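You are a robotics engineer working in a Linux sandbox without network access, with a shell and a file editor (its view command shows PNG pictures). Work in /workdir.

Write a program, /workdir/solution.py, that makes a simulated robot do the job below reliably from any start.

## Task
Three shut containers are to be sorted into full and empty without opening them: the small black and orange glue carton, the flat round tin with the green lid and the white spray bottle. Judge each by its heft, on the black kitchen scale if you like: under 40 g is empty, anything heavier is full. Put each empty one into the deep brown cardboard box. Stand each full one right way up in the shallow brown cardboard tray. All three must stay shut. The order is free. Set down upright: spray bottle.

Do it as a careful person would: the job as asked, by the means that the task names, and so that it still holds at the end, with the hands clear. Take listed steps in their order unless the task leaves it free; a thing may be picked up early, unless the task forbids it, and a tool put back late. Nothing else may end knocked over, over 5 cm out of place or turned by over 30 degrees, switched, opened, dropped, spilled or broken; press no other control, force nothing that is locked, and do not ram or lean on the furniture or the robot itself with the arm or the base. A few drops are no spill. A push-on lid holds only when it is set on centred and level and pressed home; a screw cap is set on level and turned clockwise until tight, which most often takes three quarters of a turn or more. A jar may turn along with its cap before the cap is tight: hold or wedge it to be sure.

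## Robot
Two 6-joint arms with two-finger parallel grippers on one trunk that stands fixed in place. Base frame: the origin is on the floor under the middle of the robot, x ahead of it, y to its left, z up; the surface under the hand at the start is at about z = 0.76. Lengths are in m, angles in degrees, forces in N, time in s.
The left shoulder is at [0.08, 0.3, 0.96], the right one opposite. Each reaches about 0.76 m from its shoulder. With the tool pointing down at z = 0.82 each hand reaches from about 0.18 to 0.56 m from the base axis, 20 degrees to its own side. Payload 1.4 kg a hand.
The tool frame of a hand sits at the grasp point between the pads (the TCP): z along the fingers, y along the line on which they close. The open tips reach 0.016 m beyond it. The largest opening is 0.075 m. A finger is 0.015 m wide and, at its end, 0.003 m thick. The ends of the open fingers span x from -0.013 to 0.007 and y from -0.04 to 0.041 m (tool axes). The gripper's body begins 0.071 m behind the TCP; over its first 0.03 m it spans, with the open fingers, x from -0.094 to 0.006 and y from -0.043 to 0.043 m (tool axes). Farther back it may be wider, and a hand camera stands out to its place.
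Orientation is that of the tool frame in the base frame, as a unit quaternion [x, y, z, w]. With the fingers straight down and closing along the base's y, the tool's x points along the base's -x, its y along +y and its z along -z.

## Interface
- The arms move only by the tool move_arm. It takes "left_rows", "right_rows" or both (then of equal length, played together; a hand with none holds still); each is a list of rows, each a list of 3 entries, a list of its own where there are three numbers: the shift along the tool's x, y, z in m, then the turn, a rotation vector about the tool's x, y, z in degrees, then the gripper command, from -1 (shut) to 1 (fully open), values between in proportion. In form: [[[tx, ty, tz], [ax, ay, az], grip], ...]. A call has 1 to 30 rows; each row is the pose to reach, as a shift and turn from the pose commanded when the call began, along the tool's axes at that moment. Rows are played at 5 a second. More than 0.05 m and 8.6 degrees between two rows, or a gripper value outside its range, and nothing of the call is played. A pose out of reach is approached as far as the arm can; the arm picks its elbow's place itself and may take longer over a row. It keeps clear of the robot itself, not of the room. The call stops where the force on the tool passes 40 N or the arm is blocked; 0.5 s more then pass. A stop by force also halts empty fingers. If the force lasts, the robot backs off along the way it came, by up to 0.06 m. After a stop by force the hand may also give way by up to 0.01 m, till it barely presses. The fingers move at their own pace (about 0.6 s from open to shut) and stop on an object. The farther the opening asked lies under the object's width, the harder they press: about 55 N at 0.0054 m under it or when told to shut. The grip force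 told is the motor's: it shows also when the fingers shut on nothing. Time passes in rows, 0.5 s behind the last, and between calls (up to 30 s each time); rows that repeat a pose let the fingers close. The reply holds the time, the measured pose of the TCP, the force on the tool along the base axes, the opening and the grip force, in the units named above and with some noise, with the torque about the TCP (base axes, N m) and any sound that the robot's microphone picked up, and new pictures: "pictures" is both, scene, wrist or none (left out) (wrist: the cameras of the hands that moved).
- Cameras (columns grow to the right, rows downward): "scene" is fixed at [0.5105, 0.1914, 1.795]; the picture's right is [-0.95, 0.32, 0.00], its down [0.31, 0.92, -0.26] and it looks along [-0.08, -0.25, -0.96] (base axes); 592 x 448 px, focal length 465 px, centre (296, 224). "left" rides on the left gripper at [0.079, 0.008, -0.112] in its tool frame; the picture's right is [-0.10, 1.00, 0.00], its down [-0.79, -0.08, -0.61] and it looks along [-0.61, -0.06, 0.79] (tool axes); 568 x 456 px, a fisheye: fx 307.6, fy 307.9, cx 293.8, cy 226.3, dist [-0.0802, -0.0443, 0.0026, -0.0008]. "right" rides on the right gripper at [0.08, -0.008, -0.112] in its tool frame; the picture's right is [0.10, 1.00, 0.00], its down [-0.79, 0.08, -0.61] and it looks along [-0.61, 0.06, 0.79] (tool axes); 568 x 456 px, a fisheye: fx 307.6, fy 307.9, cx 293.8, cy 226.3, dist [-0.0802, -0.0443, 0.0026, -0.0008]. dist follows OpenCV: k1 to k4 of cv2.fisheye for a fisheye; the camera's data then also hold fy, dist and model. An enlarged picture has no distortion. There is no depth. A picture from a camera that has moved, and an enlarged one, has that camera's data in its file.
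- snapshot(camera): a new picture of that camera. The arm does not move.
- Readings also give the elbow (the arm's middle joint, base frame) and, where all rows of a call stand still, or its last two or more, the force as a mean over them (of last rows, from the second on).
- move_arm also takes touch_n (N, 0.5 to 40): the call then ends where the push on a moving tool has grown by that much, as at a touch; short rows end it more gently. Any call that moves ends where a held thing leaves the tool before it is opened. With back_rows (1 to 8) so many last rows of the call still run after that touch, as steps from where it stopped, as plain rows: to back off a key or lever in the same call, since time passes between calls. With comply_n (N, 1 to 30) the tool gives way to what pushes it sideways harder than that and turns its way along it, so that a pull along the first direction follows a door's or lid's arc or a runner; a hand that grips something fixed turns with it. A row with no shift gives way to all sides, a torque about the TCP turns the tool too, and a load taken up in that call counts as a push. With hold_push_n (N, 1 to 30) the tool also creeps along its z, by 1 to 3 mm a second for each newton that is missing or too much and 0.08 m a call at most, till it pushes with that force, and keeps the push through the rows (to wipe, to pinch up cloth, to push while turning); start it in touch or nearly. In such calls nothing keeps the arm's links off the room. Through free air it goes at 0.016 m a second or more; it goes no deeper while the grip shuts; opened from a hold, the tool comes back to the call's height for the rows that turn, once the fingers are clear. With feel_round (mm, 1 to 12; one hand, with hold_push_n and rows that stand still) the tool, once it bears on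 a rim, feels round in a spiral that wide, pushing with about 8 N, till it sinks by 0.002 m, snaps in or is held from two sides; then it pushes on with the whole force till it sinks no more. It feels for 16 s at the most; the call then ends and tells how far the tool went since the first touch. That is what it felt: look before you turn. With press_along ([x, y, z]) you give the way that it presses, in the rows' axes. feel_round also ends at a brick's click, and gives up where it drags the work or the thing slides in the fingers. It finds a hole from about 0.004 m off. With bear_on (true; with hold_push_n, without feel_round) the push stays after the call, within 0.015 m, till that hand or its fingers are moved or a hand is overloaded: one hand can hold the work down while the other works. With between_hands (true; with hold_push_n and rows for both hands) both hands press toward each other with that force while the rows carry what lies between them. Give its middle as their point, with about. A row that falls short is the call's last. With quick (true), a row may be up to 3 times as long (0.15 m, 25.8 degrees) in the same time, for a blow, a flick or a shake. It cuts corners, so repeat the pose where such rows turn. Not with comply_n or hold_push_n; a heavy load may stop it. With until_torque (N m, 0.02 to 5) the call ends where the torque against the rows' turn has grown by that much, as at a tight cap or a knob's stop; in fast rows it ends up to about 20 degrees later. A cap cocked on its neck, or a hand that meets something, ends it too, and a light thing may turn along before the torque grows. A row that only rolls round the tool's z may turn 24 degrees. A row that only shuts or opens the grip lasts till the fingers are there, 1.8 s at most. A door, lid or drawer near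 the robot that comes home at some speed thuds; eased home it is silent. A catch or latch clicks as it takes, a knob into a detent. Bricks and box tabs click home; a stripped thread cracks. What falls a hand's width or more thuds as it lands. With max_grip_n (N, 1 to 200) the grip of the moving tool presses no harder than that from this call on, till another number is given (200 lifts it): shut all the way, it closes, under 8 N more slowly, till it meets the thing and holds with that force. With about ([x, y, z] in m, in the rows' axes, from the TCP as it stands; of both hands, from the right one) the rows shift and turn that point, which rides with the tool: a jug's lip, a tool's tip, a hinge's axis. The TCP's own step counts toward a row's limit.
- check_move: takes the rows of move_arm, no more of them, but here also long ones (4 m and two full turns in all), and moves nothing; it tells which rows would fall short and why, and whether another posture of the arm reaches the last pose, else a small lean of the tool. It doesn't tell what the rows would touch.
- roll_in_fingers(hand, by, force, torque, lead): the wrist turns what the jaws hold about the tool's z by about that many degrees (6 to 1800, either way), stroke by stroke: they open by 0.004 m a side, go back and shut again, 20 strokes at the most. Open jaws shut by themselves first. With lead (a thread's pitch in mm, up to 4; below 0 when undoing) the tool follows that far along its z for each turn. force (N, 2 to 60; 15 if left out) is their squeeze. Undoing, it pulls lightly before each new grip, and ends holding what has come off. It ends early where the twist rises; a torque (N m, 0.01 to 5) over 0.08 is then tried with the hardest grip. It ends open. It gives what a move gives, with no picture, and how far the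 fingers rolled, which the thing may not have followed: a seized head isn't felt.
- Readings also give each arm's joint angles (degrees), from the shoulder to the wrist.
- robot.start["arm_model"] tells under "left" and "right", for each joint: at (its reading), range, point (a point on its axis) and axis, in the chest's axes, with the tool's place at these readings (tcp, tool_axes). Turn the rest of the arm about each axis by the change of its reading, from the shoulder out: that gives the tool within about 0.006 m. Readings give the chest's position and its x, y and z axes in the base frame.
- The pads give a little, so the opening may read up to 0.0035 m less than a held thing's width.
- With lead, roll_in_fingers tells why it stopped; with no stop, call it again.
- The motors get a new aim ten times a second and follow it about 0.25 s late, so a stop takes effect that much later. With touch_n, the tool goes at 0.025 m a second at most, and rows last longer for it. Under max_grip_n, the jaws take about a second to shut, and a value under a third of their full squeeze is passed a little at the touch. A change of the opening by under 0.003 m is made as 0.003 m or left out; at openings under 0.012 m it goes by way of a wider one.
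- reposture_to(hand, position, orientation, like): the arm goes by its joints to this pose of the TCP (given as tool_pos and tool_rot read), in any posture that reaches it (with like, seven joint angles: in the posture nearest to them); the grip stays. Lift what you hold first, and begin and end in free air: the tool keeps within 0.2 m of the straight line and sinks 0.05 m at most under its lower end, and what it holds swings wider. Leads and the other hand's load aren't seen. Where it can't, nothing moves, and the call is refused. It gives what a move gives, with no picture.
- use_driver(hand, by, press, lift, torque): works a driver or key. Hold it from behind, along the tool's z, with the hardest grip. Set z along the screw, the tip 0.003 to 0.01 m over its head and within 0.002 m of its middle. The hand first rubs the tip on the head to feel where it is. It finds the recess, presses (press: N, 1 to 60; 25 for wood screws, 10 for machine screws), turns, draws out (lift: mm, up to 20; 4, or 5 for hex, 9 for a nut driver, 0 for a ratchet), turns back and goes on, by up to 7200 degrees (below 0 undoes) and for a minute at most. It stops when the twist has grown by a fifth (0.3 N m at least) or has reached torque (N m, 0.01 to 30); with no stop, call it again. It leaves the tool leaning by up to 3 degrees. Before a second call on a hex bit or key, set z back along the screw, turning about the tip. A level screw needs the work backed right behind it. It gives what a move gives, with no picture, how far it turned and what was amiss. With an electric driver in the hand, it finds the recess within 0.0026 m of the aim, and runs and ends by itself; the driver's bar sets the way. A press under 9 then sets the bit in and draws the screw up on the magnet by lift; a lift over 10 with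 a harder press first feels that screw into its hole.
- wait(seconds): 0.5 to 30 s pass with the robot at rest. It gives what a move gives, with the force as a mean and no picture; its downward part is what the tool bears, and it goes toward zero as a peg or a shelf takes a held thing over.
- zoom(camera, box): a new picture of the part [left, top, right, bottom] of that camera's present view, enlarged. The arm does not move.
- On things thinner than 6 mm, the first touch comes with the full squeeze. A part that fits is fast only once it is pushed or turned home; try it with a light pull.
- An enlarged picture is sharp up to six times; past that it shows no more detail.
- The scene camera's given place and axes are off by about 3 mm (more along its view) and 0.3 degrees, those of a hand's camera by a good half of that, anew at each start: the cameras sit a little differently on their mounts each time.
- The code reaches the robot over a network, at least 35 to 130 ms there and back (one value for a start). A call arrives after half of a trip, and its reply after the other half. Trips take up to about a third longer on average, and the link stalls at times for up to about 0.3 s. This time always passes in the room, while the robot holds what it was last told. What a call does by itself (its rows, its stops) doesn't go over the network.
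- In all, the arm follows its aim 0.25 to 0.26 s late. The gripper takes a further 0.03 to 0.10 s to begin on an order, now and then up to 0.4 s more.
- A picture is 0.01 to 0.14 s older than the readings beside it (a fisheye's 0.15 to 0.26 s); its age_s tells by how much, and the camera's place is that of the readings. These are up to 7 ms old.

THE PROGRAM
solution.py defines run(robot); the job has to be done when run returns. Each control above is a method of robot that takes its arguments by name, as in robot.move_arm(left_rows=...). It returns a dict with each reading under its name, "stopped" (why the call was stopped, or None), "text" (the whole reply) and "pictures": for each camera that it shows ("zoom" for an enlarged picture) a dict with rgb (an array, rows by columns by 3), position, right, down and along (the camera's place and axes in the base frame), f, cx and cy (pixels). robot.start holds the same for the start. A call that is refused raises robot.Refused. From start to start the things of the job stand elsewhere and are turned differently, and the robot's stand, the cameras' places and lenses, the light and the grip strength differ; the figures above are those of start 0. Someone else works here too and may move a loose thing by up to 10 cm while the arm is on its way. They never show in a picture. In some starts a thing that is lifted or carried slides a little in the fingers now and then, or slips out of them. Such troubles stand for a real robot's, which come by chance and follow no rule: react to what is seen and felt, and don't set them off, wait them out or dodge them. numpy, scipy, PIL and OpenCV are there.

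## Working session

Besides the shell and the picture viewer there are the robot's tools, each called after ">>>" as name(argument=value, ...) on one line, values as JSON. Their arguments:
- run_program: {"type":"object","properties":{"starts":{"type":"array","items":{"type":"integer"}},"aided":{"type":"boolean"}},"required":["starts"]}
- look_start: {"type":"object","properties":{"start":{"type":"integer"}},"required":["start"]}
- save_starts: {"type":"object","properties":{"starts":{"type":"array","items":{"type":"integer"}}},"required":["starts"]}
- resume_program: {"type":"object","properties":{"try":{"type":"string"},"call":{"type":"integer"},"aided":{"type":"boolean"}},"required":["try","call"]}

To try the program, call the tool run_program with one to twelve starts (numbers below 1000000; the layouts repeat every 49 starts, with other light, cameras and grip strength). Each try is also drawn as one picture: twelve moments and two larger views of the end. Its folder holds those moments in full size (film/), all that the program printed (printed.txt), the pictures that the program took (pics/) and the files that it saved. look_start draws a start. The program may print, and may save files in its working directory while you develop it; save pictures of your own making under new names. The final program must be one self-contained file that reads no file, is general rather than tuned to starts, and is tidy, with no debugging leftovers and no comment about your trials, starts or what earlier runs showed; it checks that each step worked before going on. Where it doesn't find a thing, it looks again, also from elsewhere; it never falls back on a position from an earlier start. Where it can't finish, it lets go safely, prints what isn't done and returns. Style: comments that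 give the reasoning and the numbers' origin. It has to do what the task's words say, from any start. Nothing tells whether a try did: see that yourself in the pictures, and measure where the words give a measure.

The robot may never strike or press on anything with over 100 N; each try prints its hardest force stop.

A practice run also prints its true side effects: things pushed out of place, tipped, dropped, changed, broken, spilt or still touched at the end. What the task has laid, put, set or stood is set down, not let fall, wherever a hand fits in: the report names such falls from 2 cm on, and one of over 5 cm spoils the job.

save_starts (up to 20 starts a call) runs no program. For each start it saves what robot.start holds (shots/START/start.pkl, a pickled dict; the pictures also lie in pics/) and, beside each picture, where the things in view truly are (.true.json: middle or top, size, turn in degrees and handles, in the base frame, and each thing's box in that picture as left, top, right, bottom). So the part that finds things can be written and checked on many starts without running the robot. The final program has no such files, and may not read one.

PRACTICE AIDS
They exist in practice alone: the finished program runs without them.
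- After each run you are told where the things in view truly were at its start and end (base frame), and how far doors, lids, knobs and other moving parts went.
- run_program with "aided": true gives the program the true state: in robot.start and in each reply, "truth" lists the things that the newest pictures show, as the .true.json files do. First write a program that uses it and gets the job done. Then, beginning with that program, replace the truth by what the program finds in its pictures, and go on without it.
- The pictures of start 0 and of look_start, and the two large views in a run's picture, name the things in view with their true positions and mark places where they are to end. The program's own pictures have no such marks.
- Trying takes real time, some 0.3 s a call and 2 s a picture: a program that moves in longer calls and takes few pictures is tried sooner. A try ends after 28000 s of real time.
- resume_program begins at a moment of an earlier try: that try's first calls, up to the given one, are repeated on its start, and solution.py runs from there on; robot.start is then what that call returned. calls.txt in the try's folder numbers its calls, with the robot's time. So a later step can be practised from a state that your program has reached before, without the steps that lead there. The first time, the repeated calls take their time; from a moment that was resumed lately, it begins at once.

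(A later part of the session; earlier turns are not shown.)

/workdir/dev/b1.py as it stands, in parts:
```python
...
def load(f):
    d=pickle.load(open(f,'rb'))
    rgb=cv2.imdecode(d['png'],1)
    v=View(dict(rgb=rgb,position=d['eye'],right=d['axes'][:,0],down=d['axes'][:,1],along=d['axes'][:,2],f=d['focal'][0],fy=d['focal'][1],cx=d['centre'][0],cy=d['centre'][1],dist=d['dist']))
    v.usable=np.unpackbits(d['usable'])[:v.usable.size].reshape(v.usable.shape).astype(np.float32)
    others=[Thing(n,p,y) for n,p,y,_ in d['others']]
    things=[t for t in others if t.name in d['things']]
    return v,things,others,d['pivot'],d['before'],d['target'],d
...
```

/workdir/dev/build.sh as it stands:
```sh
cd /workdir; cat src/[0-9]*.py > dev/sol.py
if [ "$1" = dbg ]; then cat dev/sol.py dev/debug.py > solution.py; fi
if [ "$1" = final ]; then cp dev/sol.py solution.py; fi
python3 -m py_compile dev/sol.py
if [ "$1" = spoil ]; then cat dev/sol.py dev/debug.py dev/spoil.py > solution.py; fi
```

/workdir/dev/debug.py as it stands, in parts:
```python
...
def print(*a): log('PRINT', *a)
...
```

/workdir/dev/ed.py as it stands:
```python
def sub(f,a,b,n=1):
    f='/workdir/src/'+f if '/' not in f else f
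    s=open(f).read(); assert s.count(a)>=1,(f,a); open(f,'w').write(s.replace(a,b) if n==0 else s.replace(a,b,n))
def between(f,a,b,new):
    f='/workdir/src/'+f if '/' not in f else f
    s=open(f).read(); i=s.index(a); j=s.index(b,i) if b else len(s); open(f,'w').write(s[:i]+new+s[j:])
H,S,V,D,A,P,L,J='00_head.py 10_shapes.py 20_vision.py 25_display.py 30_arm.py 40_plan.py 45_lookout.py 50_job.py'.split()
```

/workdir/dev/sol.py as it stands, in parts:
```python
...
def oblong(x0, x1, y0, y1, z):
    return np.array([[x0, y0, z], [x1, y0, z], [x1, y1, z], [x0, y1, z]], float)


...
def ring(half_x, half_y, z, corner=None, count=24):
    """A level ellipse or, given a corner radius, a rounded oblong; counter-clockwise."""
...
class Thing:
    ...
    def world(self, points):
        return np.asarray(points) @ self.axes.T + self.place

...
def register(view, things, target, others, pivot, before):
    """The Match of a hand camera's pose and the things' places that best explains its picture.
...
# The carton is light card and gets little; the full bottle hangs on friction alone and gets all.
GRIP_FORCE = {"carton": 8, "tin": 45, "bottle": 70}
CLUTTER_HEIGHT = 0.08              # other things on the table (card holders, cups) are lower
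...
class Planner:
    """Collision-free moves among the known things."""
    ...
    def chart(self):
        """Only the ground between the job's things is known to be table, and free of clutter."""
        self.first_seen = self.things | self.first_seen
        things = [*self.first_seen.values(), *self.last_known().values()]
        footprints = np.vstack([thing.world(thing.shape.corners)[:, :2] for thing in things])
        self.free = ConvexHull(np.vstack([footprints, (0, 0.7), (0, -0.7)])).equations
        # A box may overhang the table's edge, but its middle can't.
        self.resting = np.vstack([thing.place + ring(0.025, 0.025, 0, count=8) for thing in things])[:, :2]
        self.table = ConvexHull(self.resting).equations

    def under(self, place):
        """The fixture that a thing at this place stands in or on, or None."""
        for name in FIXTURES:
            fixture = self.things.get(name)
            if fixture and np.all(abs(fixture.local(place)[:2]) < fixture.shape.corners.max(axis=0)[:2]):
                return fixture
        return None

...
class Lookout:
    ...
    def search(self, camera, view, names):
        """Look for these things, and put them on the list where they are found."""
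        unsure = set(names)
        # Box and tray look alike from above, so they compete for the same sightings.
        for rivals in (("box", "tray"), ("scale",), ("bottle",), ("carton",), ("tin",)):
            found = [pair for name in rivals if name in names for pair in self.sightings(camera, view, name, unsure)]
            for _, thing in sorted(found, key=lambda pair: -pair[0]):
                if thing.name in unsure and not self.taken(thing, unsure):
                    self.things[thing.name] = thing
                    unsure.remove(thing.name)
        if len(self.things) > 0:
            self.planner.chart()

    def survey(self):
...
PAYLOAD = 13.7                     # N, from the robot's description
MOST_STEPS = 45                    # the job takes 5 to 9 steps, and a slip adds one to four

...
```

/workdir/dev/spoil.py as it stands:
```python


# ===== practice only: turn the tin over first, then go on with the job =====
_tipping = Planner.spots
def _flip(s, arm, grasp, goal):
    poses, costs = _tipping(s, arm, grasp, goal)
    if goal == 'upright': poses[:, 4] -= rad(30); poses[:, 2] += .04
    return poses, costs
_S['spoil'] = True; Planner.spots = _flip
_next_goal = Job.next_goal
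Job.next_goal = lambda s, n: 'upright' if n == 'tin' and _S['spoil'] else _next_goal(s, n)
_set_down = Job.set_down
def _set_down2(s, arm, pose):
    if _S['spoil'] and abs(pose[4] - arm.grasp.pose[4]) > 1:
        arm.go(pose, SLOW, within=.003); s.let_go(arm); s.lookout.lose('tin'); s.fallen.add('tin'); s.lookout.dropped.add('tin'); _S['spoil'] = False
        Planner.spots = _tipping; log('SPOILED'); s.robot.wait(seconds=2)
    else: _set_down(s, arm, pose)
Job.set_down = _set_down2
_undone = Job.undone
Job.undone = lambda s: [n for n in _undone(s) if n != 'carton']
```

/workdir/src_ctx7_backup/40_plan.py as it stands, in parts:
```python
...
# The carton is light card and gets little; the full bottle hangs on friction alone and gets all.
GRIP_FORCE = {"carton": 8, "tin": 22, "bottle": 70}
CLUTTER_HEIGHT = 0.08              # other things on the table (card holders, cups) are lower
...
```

View /tmp/m.png

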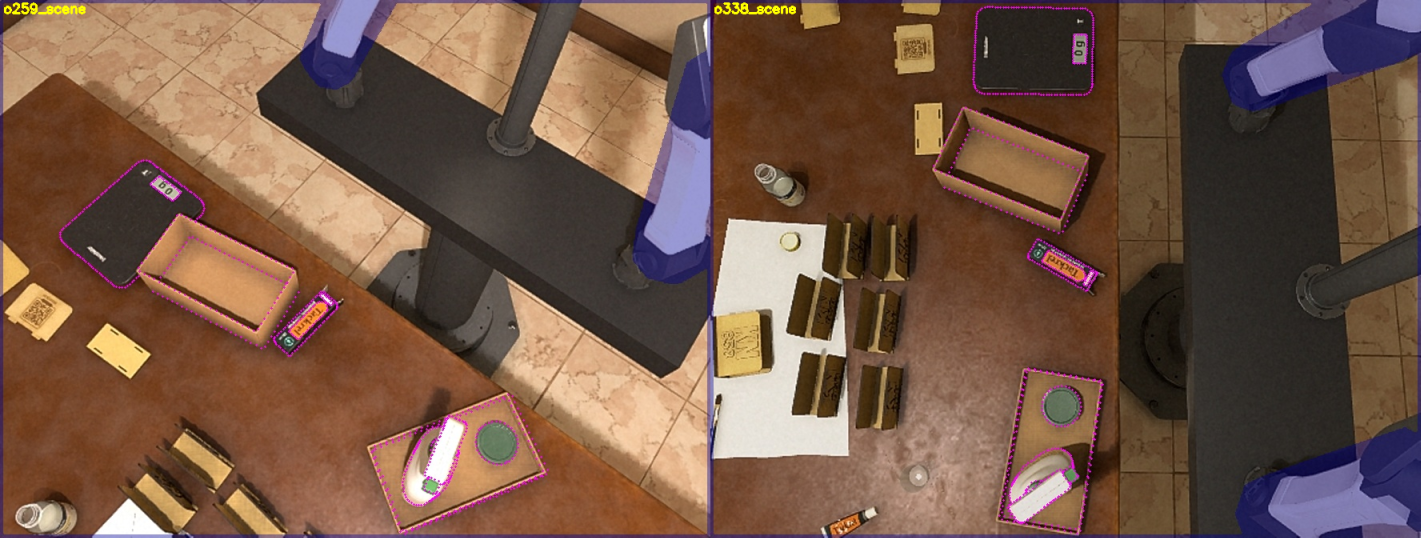

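```bash
cd /workdir; grep -E "^\[(1[5-9][0-9]|2[0-7][0-9])" runs/033_start44/log.txt | grep -E "look|sightings|TAKE|PRINT|  tin\[" | cut -c1-200; echo; grep -E "^\[(1[4-9][0-9])" runs/033_start7/log.txt | grep -E "shut|TAKE|look|  tin\[" | cut -c1-200; echo;  grep -E "^\[(2[5-6][0-9])" runs/033_start6/log.txt | cut -c1-170
```

```text
[161 264.7 c 50] look left bottle dpose [ 0.9  0.4 -1.   0.   0.1] dthing [-7.1 -9.4] bottle:0.82/0.57 bottle[440.  322.5 764. ]@-148 err[-0.5 -4.9  0. ]@-1
[166 272.2 c 51]    sightings scene scale [(1.77, [427.0, -476.0])]
[166 272.2 c 52] TAKE left tin [434.  187.  783.3 -16.8  45. ] gap 0.075 cost 1.9 care 0.5 bottle skew -17
[169 284.4 c 54] PRINT Trying again: the tin isn't where it was.
[174 298.2 c 55]    sightings scene scale [(1.77, [427.0, -476.0])]
[179 298.2 c 56]    sightings scene tin [(1.87, [443.0, 185.0]), (1.97, [443.0, 188.0])]
[179 298.2 c 56]       tin[443.2 188.1 764. ]@0 err[-3.8 -1.9 14. ]@0
[179 298.2 c 57] TAKE left tin [435.  190.5 783.3 -16.3  45. ] gap 0.075 cost 3.2 care 0.2 - skew -16
[182 310.9 c 60] PRINT Trying again: the tin isn't where it was.
[186 324.6 c 60]    sightings scene scale []
[189 324.6 c 61]    sightings scene tin []
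[192 334.0 c 63] look left None dpose [-0.3  1.5 -0.7  0.3 -0.2] dthing None box:0.79/1.00 tray:0.60/0.86 scale:0.88/0.30 bottle:0.72/0.56 carton:0.89/1.00 
[192 334.0 c 64]    sightings left tin []
[197 349.3 c 66] look right None dpose [ 0.1  2.8  0.8 -0.3  0.4] dthing None box:0.66/0.89 tray:0.77/0.87 scale:0.57/0.63 bottle:0.87/0.36 carton:0.74/1.00 
[197 349.3 c 67]    sightings right tin []
[199 355.1 c 68] look right None dpose [ 2.1 -1.5  2.   0.1 -0. ] dthing None box:0.91/0.41 scale:1.00/0.62 
[199 355.1 c 68]    sightings right tin []
[201 359.1 c 71] look right None dpose [-1.9 -0.2 -1.9 -0.   0.4] dthing None box:0.62/0.80 tray:0.87/0.49 scale:0.66/0.46 bottle:0.81/0.12 carton:0.76/0.93 
[201 359.1 c 71]    sightings right tin [(1.52, [445.0, 182.0]), (1.48, [616.0, 339.0])]
[203 367.0 c 72] TAKE left tin [439.2 183.5 784.5 -17.1  25. ] gap 0.075 cost 1.3 care 1 bottle skew -17
[206 378.1 c 75] PRINT Trying again: the tin lies the other way up.
[211 391.2 c 75]    sightings scene scale [(1.76, [427.0, -476.0])]
[214 391.2 c 76]    sightings scene tin []
[217 400.2 c 79] look left None dpose [-2.2 -0.5  0.9 -0.1 -0.1] dthing None box:0.82/1.00 tray:0.63/0.86 scale:0.97/0.42 bottle:0.67/0.75 carton:0.85/1.00 
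[217 400.2 c 79]    sightings left tin []
[221 414.4 c 81] look right None dpose [ 0.9  1.3  0.1 -0.1 -0.2] dthing None box:0.65/0.89 tray:0.78/0.87 scale:0.61/0.66 bottle:0.86/0.37 carton:0.78/1.00 
[221 414.4 c 82]    sightings right tin [(1.52, [445.0, 182.0])]
[223 422.2 c 83] TAKE left tin [440.7 182.3 784.   -7.1  10. ] gap 0.075 cost 1.8 care 1 bottle skew -7
[226 432.8 c 85] PRINT Trying again: the tin lies the other way up.
[231 445.4 c 86]    sightings scene scale [(1.77, [427.0, -476.0])]
[231 445.4 c 86]    sightings scene tin []
[231 445.4 c 86]       tin[448.3 183.1 764. ]@0 err[ 1.3 -6.9 14. ]@0
[231 445.4 c 87] TAKE left tin [439.9 182.7 783.3   3.3  45. ] gap 0.075 cost 2.4 care 0.5 bottle skew 3
[234 456.7 c 89] look left tin dpose [-3.6  0.1  2.  -0.2 -0. ] dthing [5.7 2.8] box:0.84/0.13 tray:0.73/0.38 bottle:0.84/0.66 tin:0.60/0.94 tin[454. 186. 764.]@0 err[ 7. -4. 14.]@0
[237 462.5 c 91] PRINT Trying again: the tin isn't where it was.
[243 477.7 c 91]    sightings scene scale [(1.76, [427.0, -476.0])]
[246 477.7 c 92]    sightings scene tin []
[249 486.6 c 94] look left None dpose [ 1.   0.4 -1.9  0.   0.1] dthing None box:0.83/1.00 tray:0.72/0.86 scale:0.88/0.16 bottle:0.73/0.66 carton:0.89/1.00 
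[249 486.6 c 95]    sightings left tin []
[254 502.5 c 97] look right None dpose [ 0.1  0.2  0.2  0.  -0.1] dthing None box:0.66/0.89 tray:0.78/0.86 scale:0.55/0.63 bottle:0.92/0.37 carton:0.72/1.00 
[254 502.5 c 98]    sightings right tin [(1.52, [445.0, 181.0])]
[256 510.5 c 98] TAKE left tin [438.9 183.2 784.5 -17.1  25. ] gap 0.075 cost 2.3 care 1 bottle skew -17
[259 520.7 c101] PRINT Trying again: the tin lies the other way up.
[263 533.1 c101]    sightings scene scale []
[263 533.1 c102]    sightings scene tin []
[263 533.1 c102]       tin[450.4 182.5 764. ]@0 err[ 3.4 -7.5 14. ]@0
[263 533.1 c103] TAKE left tin [442.  182.  783.3   3.3  45. ] gap 0.075 cost 3.4 care 0.5 bottle skew 3
[266 544.9 c105] look left tin dpose [-2.1  0.1  2.4 -0.   0.2] dthing [1.1 5.1] box:0.90/0.12 tray:0.72/0.37 bottle:0.84/0.62 tin:0.51/0.97 tin[451.6 187.5 764. ]@0 err[ 4.6 -2.5 14. ]@0
[269 551.0 c107] look left tin dpose [-0.8 -0.7  0.  -0.1 -0.2] dthing [4.5 4.1] box:1.00/0.12 tray:0.66/0.48 bottle:0.70/0.43 tin:0.52/0.87 tin[456.  191.6 764. ]@0 err[ 9.   1.6 14. ]@0
[276 571.8 c108]    sightings scene scale []
[277 571.8 c108]    sightings scene bottle [(1.87, [437.0, 326.0])]
[277 571.8 c108]       tin[531.6  41.4 809.4]@-143 err[ -9.4 -13.6  34.4]@-0

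[143 220.0 c 40]       tin[548.5 121.9 760. ]@0 err[-13.5 -52.1 -28. ]@0
[143 220.0 c 40] TAKE left tin [540.5 124.8 779.3 -20.   45. ] gap 0.075 cost 1.1 care 1 bottle skew -20
[146 230.4 c 42] look left tin dpose [ 0.2  0.8 -0.3 -0.2 -0.5] dthing [1.5 3. ] box:0.94/0.33 tray:1.00/0.19 tin:1.00/1.00 tin[550.  124.9 760. ]@0 err[4.  7.9 9. ]@0
[150 237.3 c 43] look left tin dpose [ 0.5 -0.6 -0.3  0.1 -0.2] dthing [0.5 1.5] box:1.00/0.33 tray:0.91/0.21 tin:1.00/1.00 tin[550.5 126.3 760. ]@0 err[4.5 9.3 9. ]@0
[155 248.1 c 43]    shut gap 9.0 [539.8 130.7 777.8 -20.1  44.4]
[163 263.4 c 44]       tin[574.3 113.2 760. ]@0 err[28.3 -3.8  9. ]@0
[163 263.4 c 44] TAKE left tin [566.3 116.1 779.3 -20.   45. ] gap 0.075 cost 1.1 care 1 bottle skew -20
[166 272.6 c 45] look left tin dpose [ 0.2 -0.2  0.   0.1 -0.1] dthing [1.6 2.6] box:0.95/0.27 tin:1.00/1.00 tin[575.9 115.8 760. ]@0 err[29.9 -1.2  9. ]@0
[169 277.5 c 46] look left tin dpose [ 1.  -0.9  0.  -0.   0. ] dthing [0.6 0.7] box:1.00/0.29 tray:1.00/0.10 tin:1.00/1.00 tin[576.5 116.5 760. ]@0 err[30.5 -0.5  9. ]@0
[172 285.9 c 46]    shut gap 0.0 [566.5 119.5 778.2 -20.3  45. ]
[180 299.3 c 47]       tin[599.9 103.2 760. ]@0 err[ 53.9 -13.8   9. ]@0
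[180 299.3 c 47] TAKE left tin [592.  106.1 779.3 -20.   45. ] gap 0.075 cost 1.1 care 1 bottle skew -20
[183 309.8 c 48] look left tin dpose [-0.2  0.  -0.3  0.  -0. ] dthing [2.4 1.7] box:1.00/0.17 tin:1.00/1.00 tin[602.3 105.  760. ]@0 err[ 56.3 -12.    9. ]@0
[186 314.4 c 49] look left tin dpose [-0.   0.2  0.7  0.  -0.1] dthing [0.4 2.1] box:1.00/0.17 tin:0.98/1.00 tin[602.7 107.1 760. ]@0 err[56.7 -9.9  9. ]@0
[189 320.8 c 49]    shut gap 64.0 [592.2 108.9 775.9 -20.2  44.9]
[193 332.1 c 49]       tin[485.5  43.9 810.4]@100 err[ 8.5 20.9 58.4]@0

[250 533.5 c 93] look left bottle dpose [ 0.4  0.1 -0.2  0.1 -0.1] dthing [0.3 3.4] bottle:0.90/0.61 bottle[583.   74.6 760. ]@-11 err[4.1 8.3 0. ]@2
[251 536.0 c 93]    go left [ 549.8   81.2 1026.8  -11.2   60. ] miss [-0.1 -0.7 -1.4 -0.1 -0. ] load 0.0 heft -0.1 gap 75.0
[252 538.3 c 93]    go left [ 581.7   74.8 1008.1  -11.2   60. ] miss [-0.8 -1.4  0.  -0.4 -0.1] load 0.0 heft 0.1 gap 75.0
[253 540.1 c 93]    shut gap 23.9 [ 582.2   73.4 1009.3  -11.5   60.2]
[254 541.9 c 93]    go left [ 582.2   73.4 1021.3  -11.5   60.2] miss [ -4.2   0.4 -10.   -0.1  -1.6] load 0.0 heft 0.8 gap 23.9
[255 542.6 c 93]       creep [586.5  73.8   2. ] miss [-2.9  1.9 -6.4] [0.1 0.1 1.3] load 1.0 heft 2.1 gap 23.9
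[256 543.4 c 93]       creep [586.8  74.1   1.9] miss [-2.6  2.2 -6.5] [0.2 0.1 1.2] load 2.0 heft 3.1 gap 23.9
[257 544.2 c 93]       creep [586.2  72.9   2. ] miss [-3.3  1.  -6.3] [0.1 0.3 1. ] load 3.0 heft 3.9 gap 23.9
[258 545.2 c 93]       creep [586.8  73.5   1.7] miss [-2.7  1.6 -6.6] [0.1 0.3 0.9] load 4.0 heft 4.9 gap 23.9
[259 546.0 c 93]       creep [586.8  73.3   1.6] miss [-2.7  1.4 -6.7] [0.1 0.5 0.6] load 5.0 heft 5.7 gap 23.9
[260 546.8 c 93]       creep [587.1  73.4   1.5] miss [-2.4  1.5 -6.8] [0.1 0.6 0.4] load 6.0 heft 6.5 gap 23.9
[261 547.6 c 93]       creep [589.1  71.3   5.3] miss [-0.6 -0.5 -2.7] [ 0.1  0.4 -0.3] load 7.0 heft 6.9 gap 23.9
[261 547.6 c 93] PRINT The bottle weighs about 703 g.
[261 547.6 c 93] DELIVER tray [ 386.5  299.7 1013.3   36.6   60.2] height 52 care 1 bottle
[262 548.7 c 93]       creep [601.7  65.2  58.4] miss [10.8 -5.4 44.4] [-1.2 -2.5 -3.6] load 6.9 heft 3.1 gap 16.3
[262 548.7 c 93] PRINT Trying again: the bottle has met something.
[262 548.7 c 93] DELIVER tray [ 386.5  299.7 1013.3   36.6   60.2] height 108 care 1 bottle
[263 549.6 c 93] STOPPED stopped (left hand): the held thing left the tool; the commanded pose is now the measured one
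[264 550.4 c 93] PRINT Trying again: the bottle has slipped out.
[264 550.4 c 93] LOSE bottle
[266 555.1 c 93]    go left [ 531.6   78.8 1138.1  -12.1   71.5] miss [ 0.3 -0.2 -0.2 -0.1 -0.3] load 0.0 heft 0.3 gap 58.7
```

```bash
cd /workdir; for n in bottle tin carton; do echo $n slips $(cat runs/0[2-3]*/log.txt | grep -c "the $n has slipped") takes $(cat runs/0[2-3]*/log.txt | grep -c -E "TAKE [a-z]+ $n") notclosed $(cat runs/0[2-3]*/log.txt | grep -c "closed on the $n"); done; for f in $(grep -l "bottle has slipped" runs/0[2-3]*/log.txt); do echo $f $(grep -c "bottle has slipped" $f) $(grep -E "PRINT (Not done|All three)" $f | cut -c17-); done; cat src/25_display.py
```

```text
bottle slips 5 takes 70 notclosed 0
tin slips 22 takes 286 notclosed 2
carton slips 0 takes 121 notclosed 0
runs/028_start47/log.txt 1 PRINT All three are sorted.
runs/029_start6/log.txt 1 PRINT Not done: the bottle.
runs/030_start13/log.txt 1 PRINT All three are sorted.
runs/032_start7/log.txt 1 PRINT All three are sorted.
runs/033_start6/log.txt 1 PRINT All three are sorted.
# The display's characters, traced from enlarged pictures: 10 rows of 7 cells, ink from 0 to 9.
GLYPHS = {
    "0": "0477740 3763683 6710286 7710177 7700178 7700178 7710177 6720286 3764682 0377730",
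    "1": "0267400 4667400 4237400 0037400 0037400 0037400 0037400 0037400 2357633 6777777",
    "2": "1477751 4753685 4510187 0000386 0002772 0037730 0376200 3761000 6754444 6777777",
    "3": "0478751 4863685 3510286 0000384 0037840 0025773 0000187 5610188 5864686 1477751",
    "4": "0003760 0016760 0055660 0262660 0540660 3610660 6533773 5666776 0000660 0000660",
    "5": "3778884 4843331 5820000 5835530 5877884 3310287 0000078 4500187 5864784 1577740",
    "6": "0266651 2663574 4620121 6612310 6666773 6631376 6610067 5610177 3753575 0367741",
    "7": "5666676 3333476 0000472 0002750 0005610 0037400 0056100 0265000 0374000 0463000",
    "8": "1578751 5842585 6710286 4731484 0587850 3753584 7710187 7710188 5742586 1577751",
    "9": "1467740 4753673 6610176 6600177 5720377 2676677 0132177 2310275 4754772 1567620",
    "g": "1688467 5952598 8810188 8800078 8810188 6941498 2898588 0121088 4851496 1688861",
}


def right_way_round(view, scale, others):
    """The slab looks alike from both ends. The display is at the pale one, else at the hidden one."""
    def paleness(scale):
        slab, display = (tint(view, scale, oblong(x - 0.009, x + 0.009, -0.027, 0.027, 0.018), others)
                         for x in (DISPLAY_X + 0.03, DISPLAY_X))
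        # The display is some 2.5 times as bright as the slab. If in doubt, a scale faces its user.
        return (0.35 if slab is None or display is None else display[0] - slab[0]) + 0.05 * np.cos(scale.yaw)
    return max(scale, scale.moved(spin=np.pi), key=paleness)


def glyphs_shown(view, scale):
    """The characters on the display from left to right, each as ink in 10 rows of 7 cells."""
    cell = 0.0002
    down, right = np.mgrid[-0.0114:0.0114:cell, -0.0294:0.0294:cell]
    spots = np.stack([DISPLAY_X - down, -right, np.full(down.shape, 0.018)], axis=-1)
    if not view.shows(scale.world(spots[::20, ::20].reshape(-1, 3))).all():
        return []
    grey = sample(view.rgb.mean(axis=-1).astype(np.float32), view.project(scale.world(spots)))
    paper = cv2.morphologyEx(grey, cv2.MORPH_CLOSE, np.ones((25, 25)))    # wider than any stroke
    ink = 1 - grey / (paper + 1)
    ink = np.clip(ink / max(np.percentile(ink, 97), 0.1), 0, 1)
    _, _, boxes, _ = cv2.connectedComponentsWithStats((ink > 0.5).astype(np.uint8))
    # Real characters keep off the frame and cover more than 6 square mm.
    return [cv2.resize(ink[y:y + h, x:x + w], (7, 10), interpolation=cv2.INTER_AREA)
            for x, y, w, h, area in sorted(map(tuple, boxes[1:]))
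            if area * cell ** 2 > 6e-6 and x > 0 and x + w < ink.shape[1]]


def read_display(view, scale):
    """Grams on the display, or None unless it clearly shows digits and a g."""
    text = ""
    for glyph in glyphs_shown(view, scale):
        likeness, character = max(
            (np.corrcoef(glyph.ravel(), [int(c) for c in cells.replace(" ", "")])[0, 1], character)
            for character, cells in GLYPHS.items())
        text += character if likeness > 0.85 else "?"
    return int(text[:-1]) if text.endswith("g") and text[:-1].isdigit() else None
```

```bash
cd /workdir; grep -n -B14 -A6 "bottle has slipped" runs/029_start6/log.txt | cut -c1-170; for r in 028_start47 030_start13 032_start7; do grep -B3 "bottle has slipped" runs/$r/log.txt | cut -c1-150; done
```

```text
145-[162 306.5 c 40]    go left [ 583.4   70.1 1021.3  -13.3   60.1] miss [-2.3  0.5 -9.8  0.  -0.9] load 0.0 heft -0.1 gap 23.9
146-[163 307.3 c 40]       creep [581.5  70.7   1.9] miss [-2.   0.6 -6.4] [0.2 0.5 0.3] load 1.0 heft 1.4 gap 23.9
147-[164 308.0 c 40]       creep [581.6  71.1   2. ] miss [-1.9  0.9 -6.3] [0.2 0.5 0.3] load 2.0 heft 2.4 gap 23.9
148-[165 308.8 c 40]       creep [581.3  70.    1.8] miss [-2.2 -0.2 -6.5] [0.2 0.5 0.2] load 3.0 heft 3.3 gap 23.9
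149-[166 309.6 c 40]       creep [581.2  72.    1.8] miss [-2.3  1.8 -6.6] [0.2 0.3 0.9] load 4.0 heft 4.8 gap 23.9
150-[167 310.3 c 40]       creep [581.1  70.9   2. ] miss [-2.5  0.7 -6.4] [0.2 0.2 0.8] load 5.0 heft 5.8 gap 23.9
151-[168 311.1 c 40]       creep [581.4  71.8   2.5] miss [-2.1  1.6 -5.9] [0.1 0.3 0.7] load 6.0 heft 6.7 gap 23.9
152-[169 311.9 c 40]       creep [583.1  70.9   4.4] miss [-0.5  0.8 -3.7] [ 0.1  0.3 -0. ] load 7.0 heft 7.1 gap 23.9
153-[170 312.7 c 40]       creep [584.1  68.9   8.7] miss [ 0.4 -1.1  0.7] [ 0.2 -0.4  0.3] load 8.0 heft 8.1 gap 23.9
154-[170 312.7 c 40] PRINT The bottle weighs about 828 g.
155-[170 312.7 c 40] DELIVER tray [ 392.9  311.7 1013.3   36.4   60.1] height 52 care 1 bottle
156-[171 313.6 c 40]       creep [586.6  68.6  21.4] miss [ 2.4 -0.3  1.1] [ 0.2 -0.  -0.8] load 8.1 heft 7.5 gap 23.9
157-[172 314.4 c 40]       creep [585.2  68.3  32.1] miss [ 1.  -0.6 -0.1] [ 0.   0.3 -0.8] load 8.1 heft 7.3 gap 23.9
158-[173 315.5 c 40] STOPPED stopped (left hand): the held thing left the tool; the commanded pose is now the measured one
159:[174 316.3 c 40] PRINT Trying again: the bottle has slipped out.
160-[176 320.8 c 40]    go left [ 533.6   77.5 1145.   -13.5   68.3] miss [ 0.6 -0.2 -1.  -0.1 -0.1] load 0.0 heft -0.0 gap 59.1
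161-[180 327.4 c 40] LOSE bottle
162-[180 327.4 c 41]    sightings scene bottle []
163-[180 327.4 c 41] survey box:0.77/1.00 tray:0.69/0.96 scale:0.77/1.00 carton:0.65/1.00 tin:1.00/1.00
164-[180 327.4 c 41] LOOKAROUND ['bottle']
165-[182 333.2 c 41] look left None dpose [-0.3  4.2 -2.8  0.3 -0.2] dthing None box:0.89/0.87 scale:0.75/0.26 carton:0.66/0.23 
[186 346.6 c 30] PRINT The bottle weighs about 435 g.
[186 346.6 c 30] DELIVER table [ 429.7   -0.5 1006.4   60.    75. ] height 56 care 1 bottle
[187 347.5 c 30] STOPPED stopped (right hand): the held thing left the tool; the commanded pose is now the measured one
[188 348.3 c 30] PRINT Trying again: the bottle has slipped out.
[183 359.1 c 50]       creep [576.9  75.7   1.1] miss [-2.9  2.1 -7.1] [0.2 0.3 1.1] load 5.0 heft 6.2 gap 23.9
[184 359.9 c 50]       creep [578.   76.9   1.3] miss [-1.8  3.3 -6.8] [0.1 0.5 0.6] load 6.0 heft 6.8 gap 23.9
[185 360.8 c 50] STOPPED stopped (left hand): the held thing left the tool; the commanded pose is now the measured one
[186 361.6 c 50] PRINT Trying again: the bottle has slipped out.
[ 53 107.0 c 34]       creep [610.  105.1   0.3] miss [-4.3  0.9 -7.5] [0.2 0.4 1.1] load 5.0 heft 6.2 gap 23.8
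[ 54 107.7 c 34]       creep [610.2 105.5  -0.3] miss [-4.1  1.4 -8. ] [0.1 0.6 0.9] load 6.0 heft 7.1 gap 23.8
[ 55 108.7 c 34] STOPPED stopped (left hand): the held thing left the tool; the commanded pose is now the measured one
[ 56 109.4 c 34] PRINT Trying again: the bottle has slipped out.
```

```bash
cd /workdir/dev; export OMP_NUM_THREADS=1 OPENBLAS_NUM_THREADS=1; python3 - <<'EOF'
from ed import *
sub(P,'"tin": 45','"tin": 22')
sub(J,'MOST_STEPS = 45                    # the job takes 5 to 9 steps, and a slip adds one to four','MOST_STEPS = 45                    # ample for weighing and passing on all three, and for mishaps')
between(P,'''        footprints = np.vstack([thing.world(''','''    def under(''','''        footprints = [thing.world(thing.shape.corners)[:, :2] for thing in things]
        self.free = ConvexHull(np.vstack([*footprints, oblong(0, 0.15, -0.7, 0.7, 0)[:, :2]])).equations
        if things:      # a box may overhang the table's edge, but its middle can't
            self.resting = np.vstack([thing.place + ring(0.025, 0.025, 0, count=8) for thing in things])[:, :2]
            self.table = ConvexHull(self.resting).equations

''')
sub(P,'oblong(0, 0.15, -0.7, 0.7, 0)[:, :2]','(0, 0.7), (0, -0.7), (0.15, 0)')
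sub(L,'''        if len(self.things) > 0:
            self.planner.chart()
''','''        self.planner.chart()
''')
EOF
sh build.sh dbg; python3 - <<'EOF'
from b1 import *
v,things,others,pivot,before,target,d=load('/workdir/runs/032_start7/L292.pkl')
m=register(v,[],None,[],pivot,before); print(m.score,m.change)
p=Planner({}); p.chart(); print(p.free.shape)
EOF
```

```text
0.0 [ 0.  0.  0.  0.  0. -0.]
(3, 3)
```

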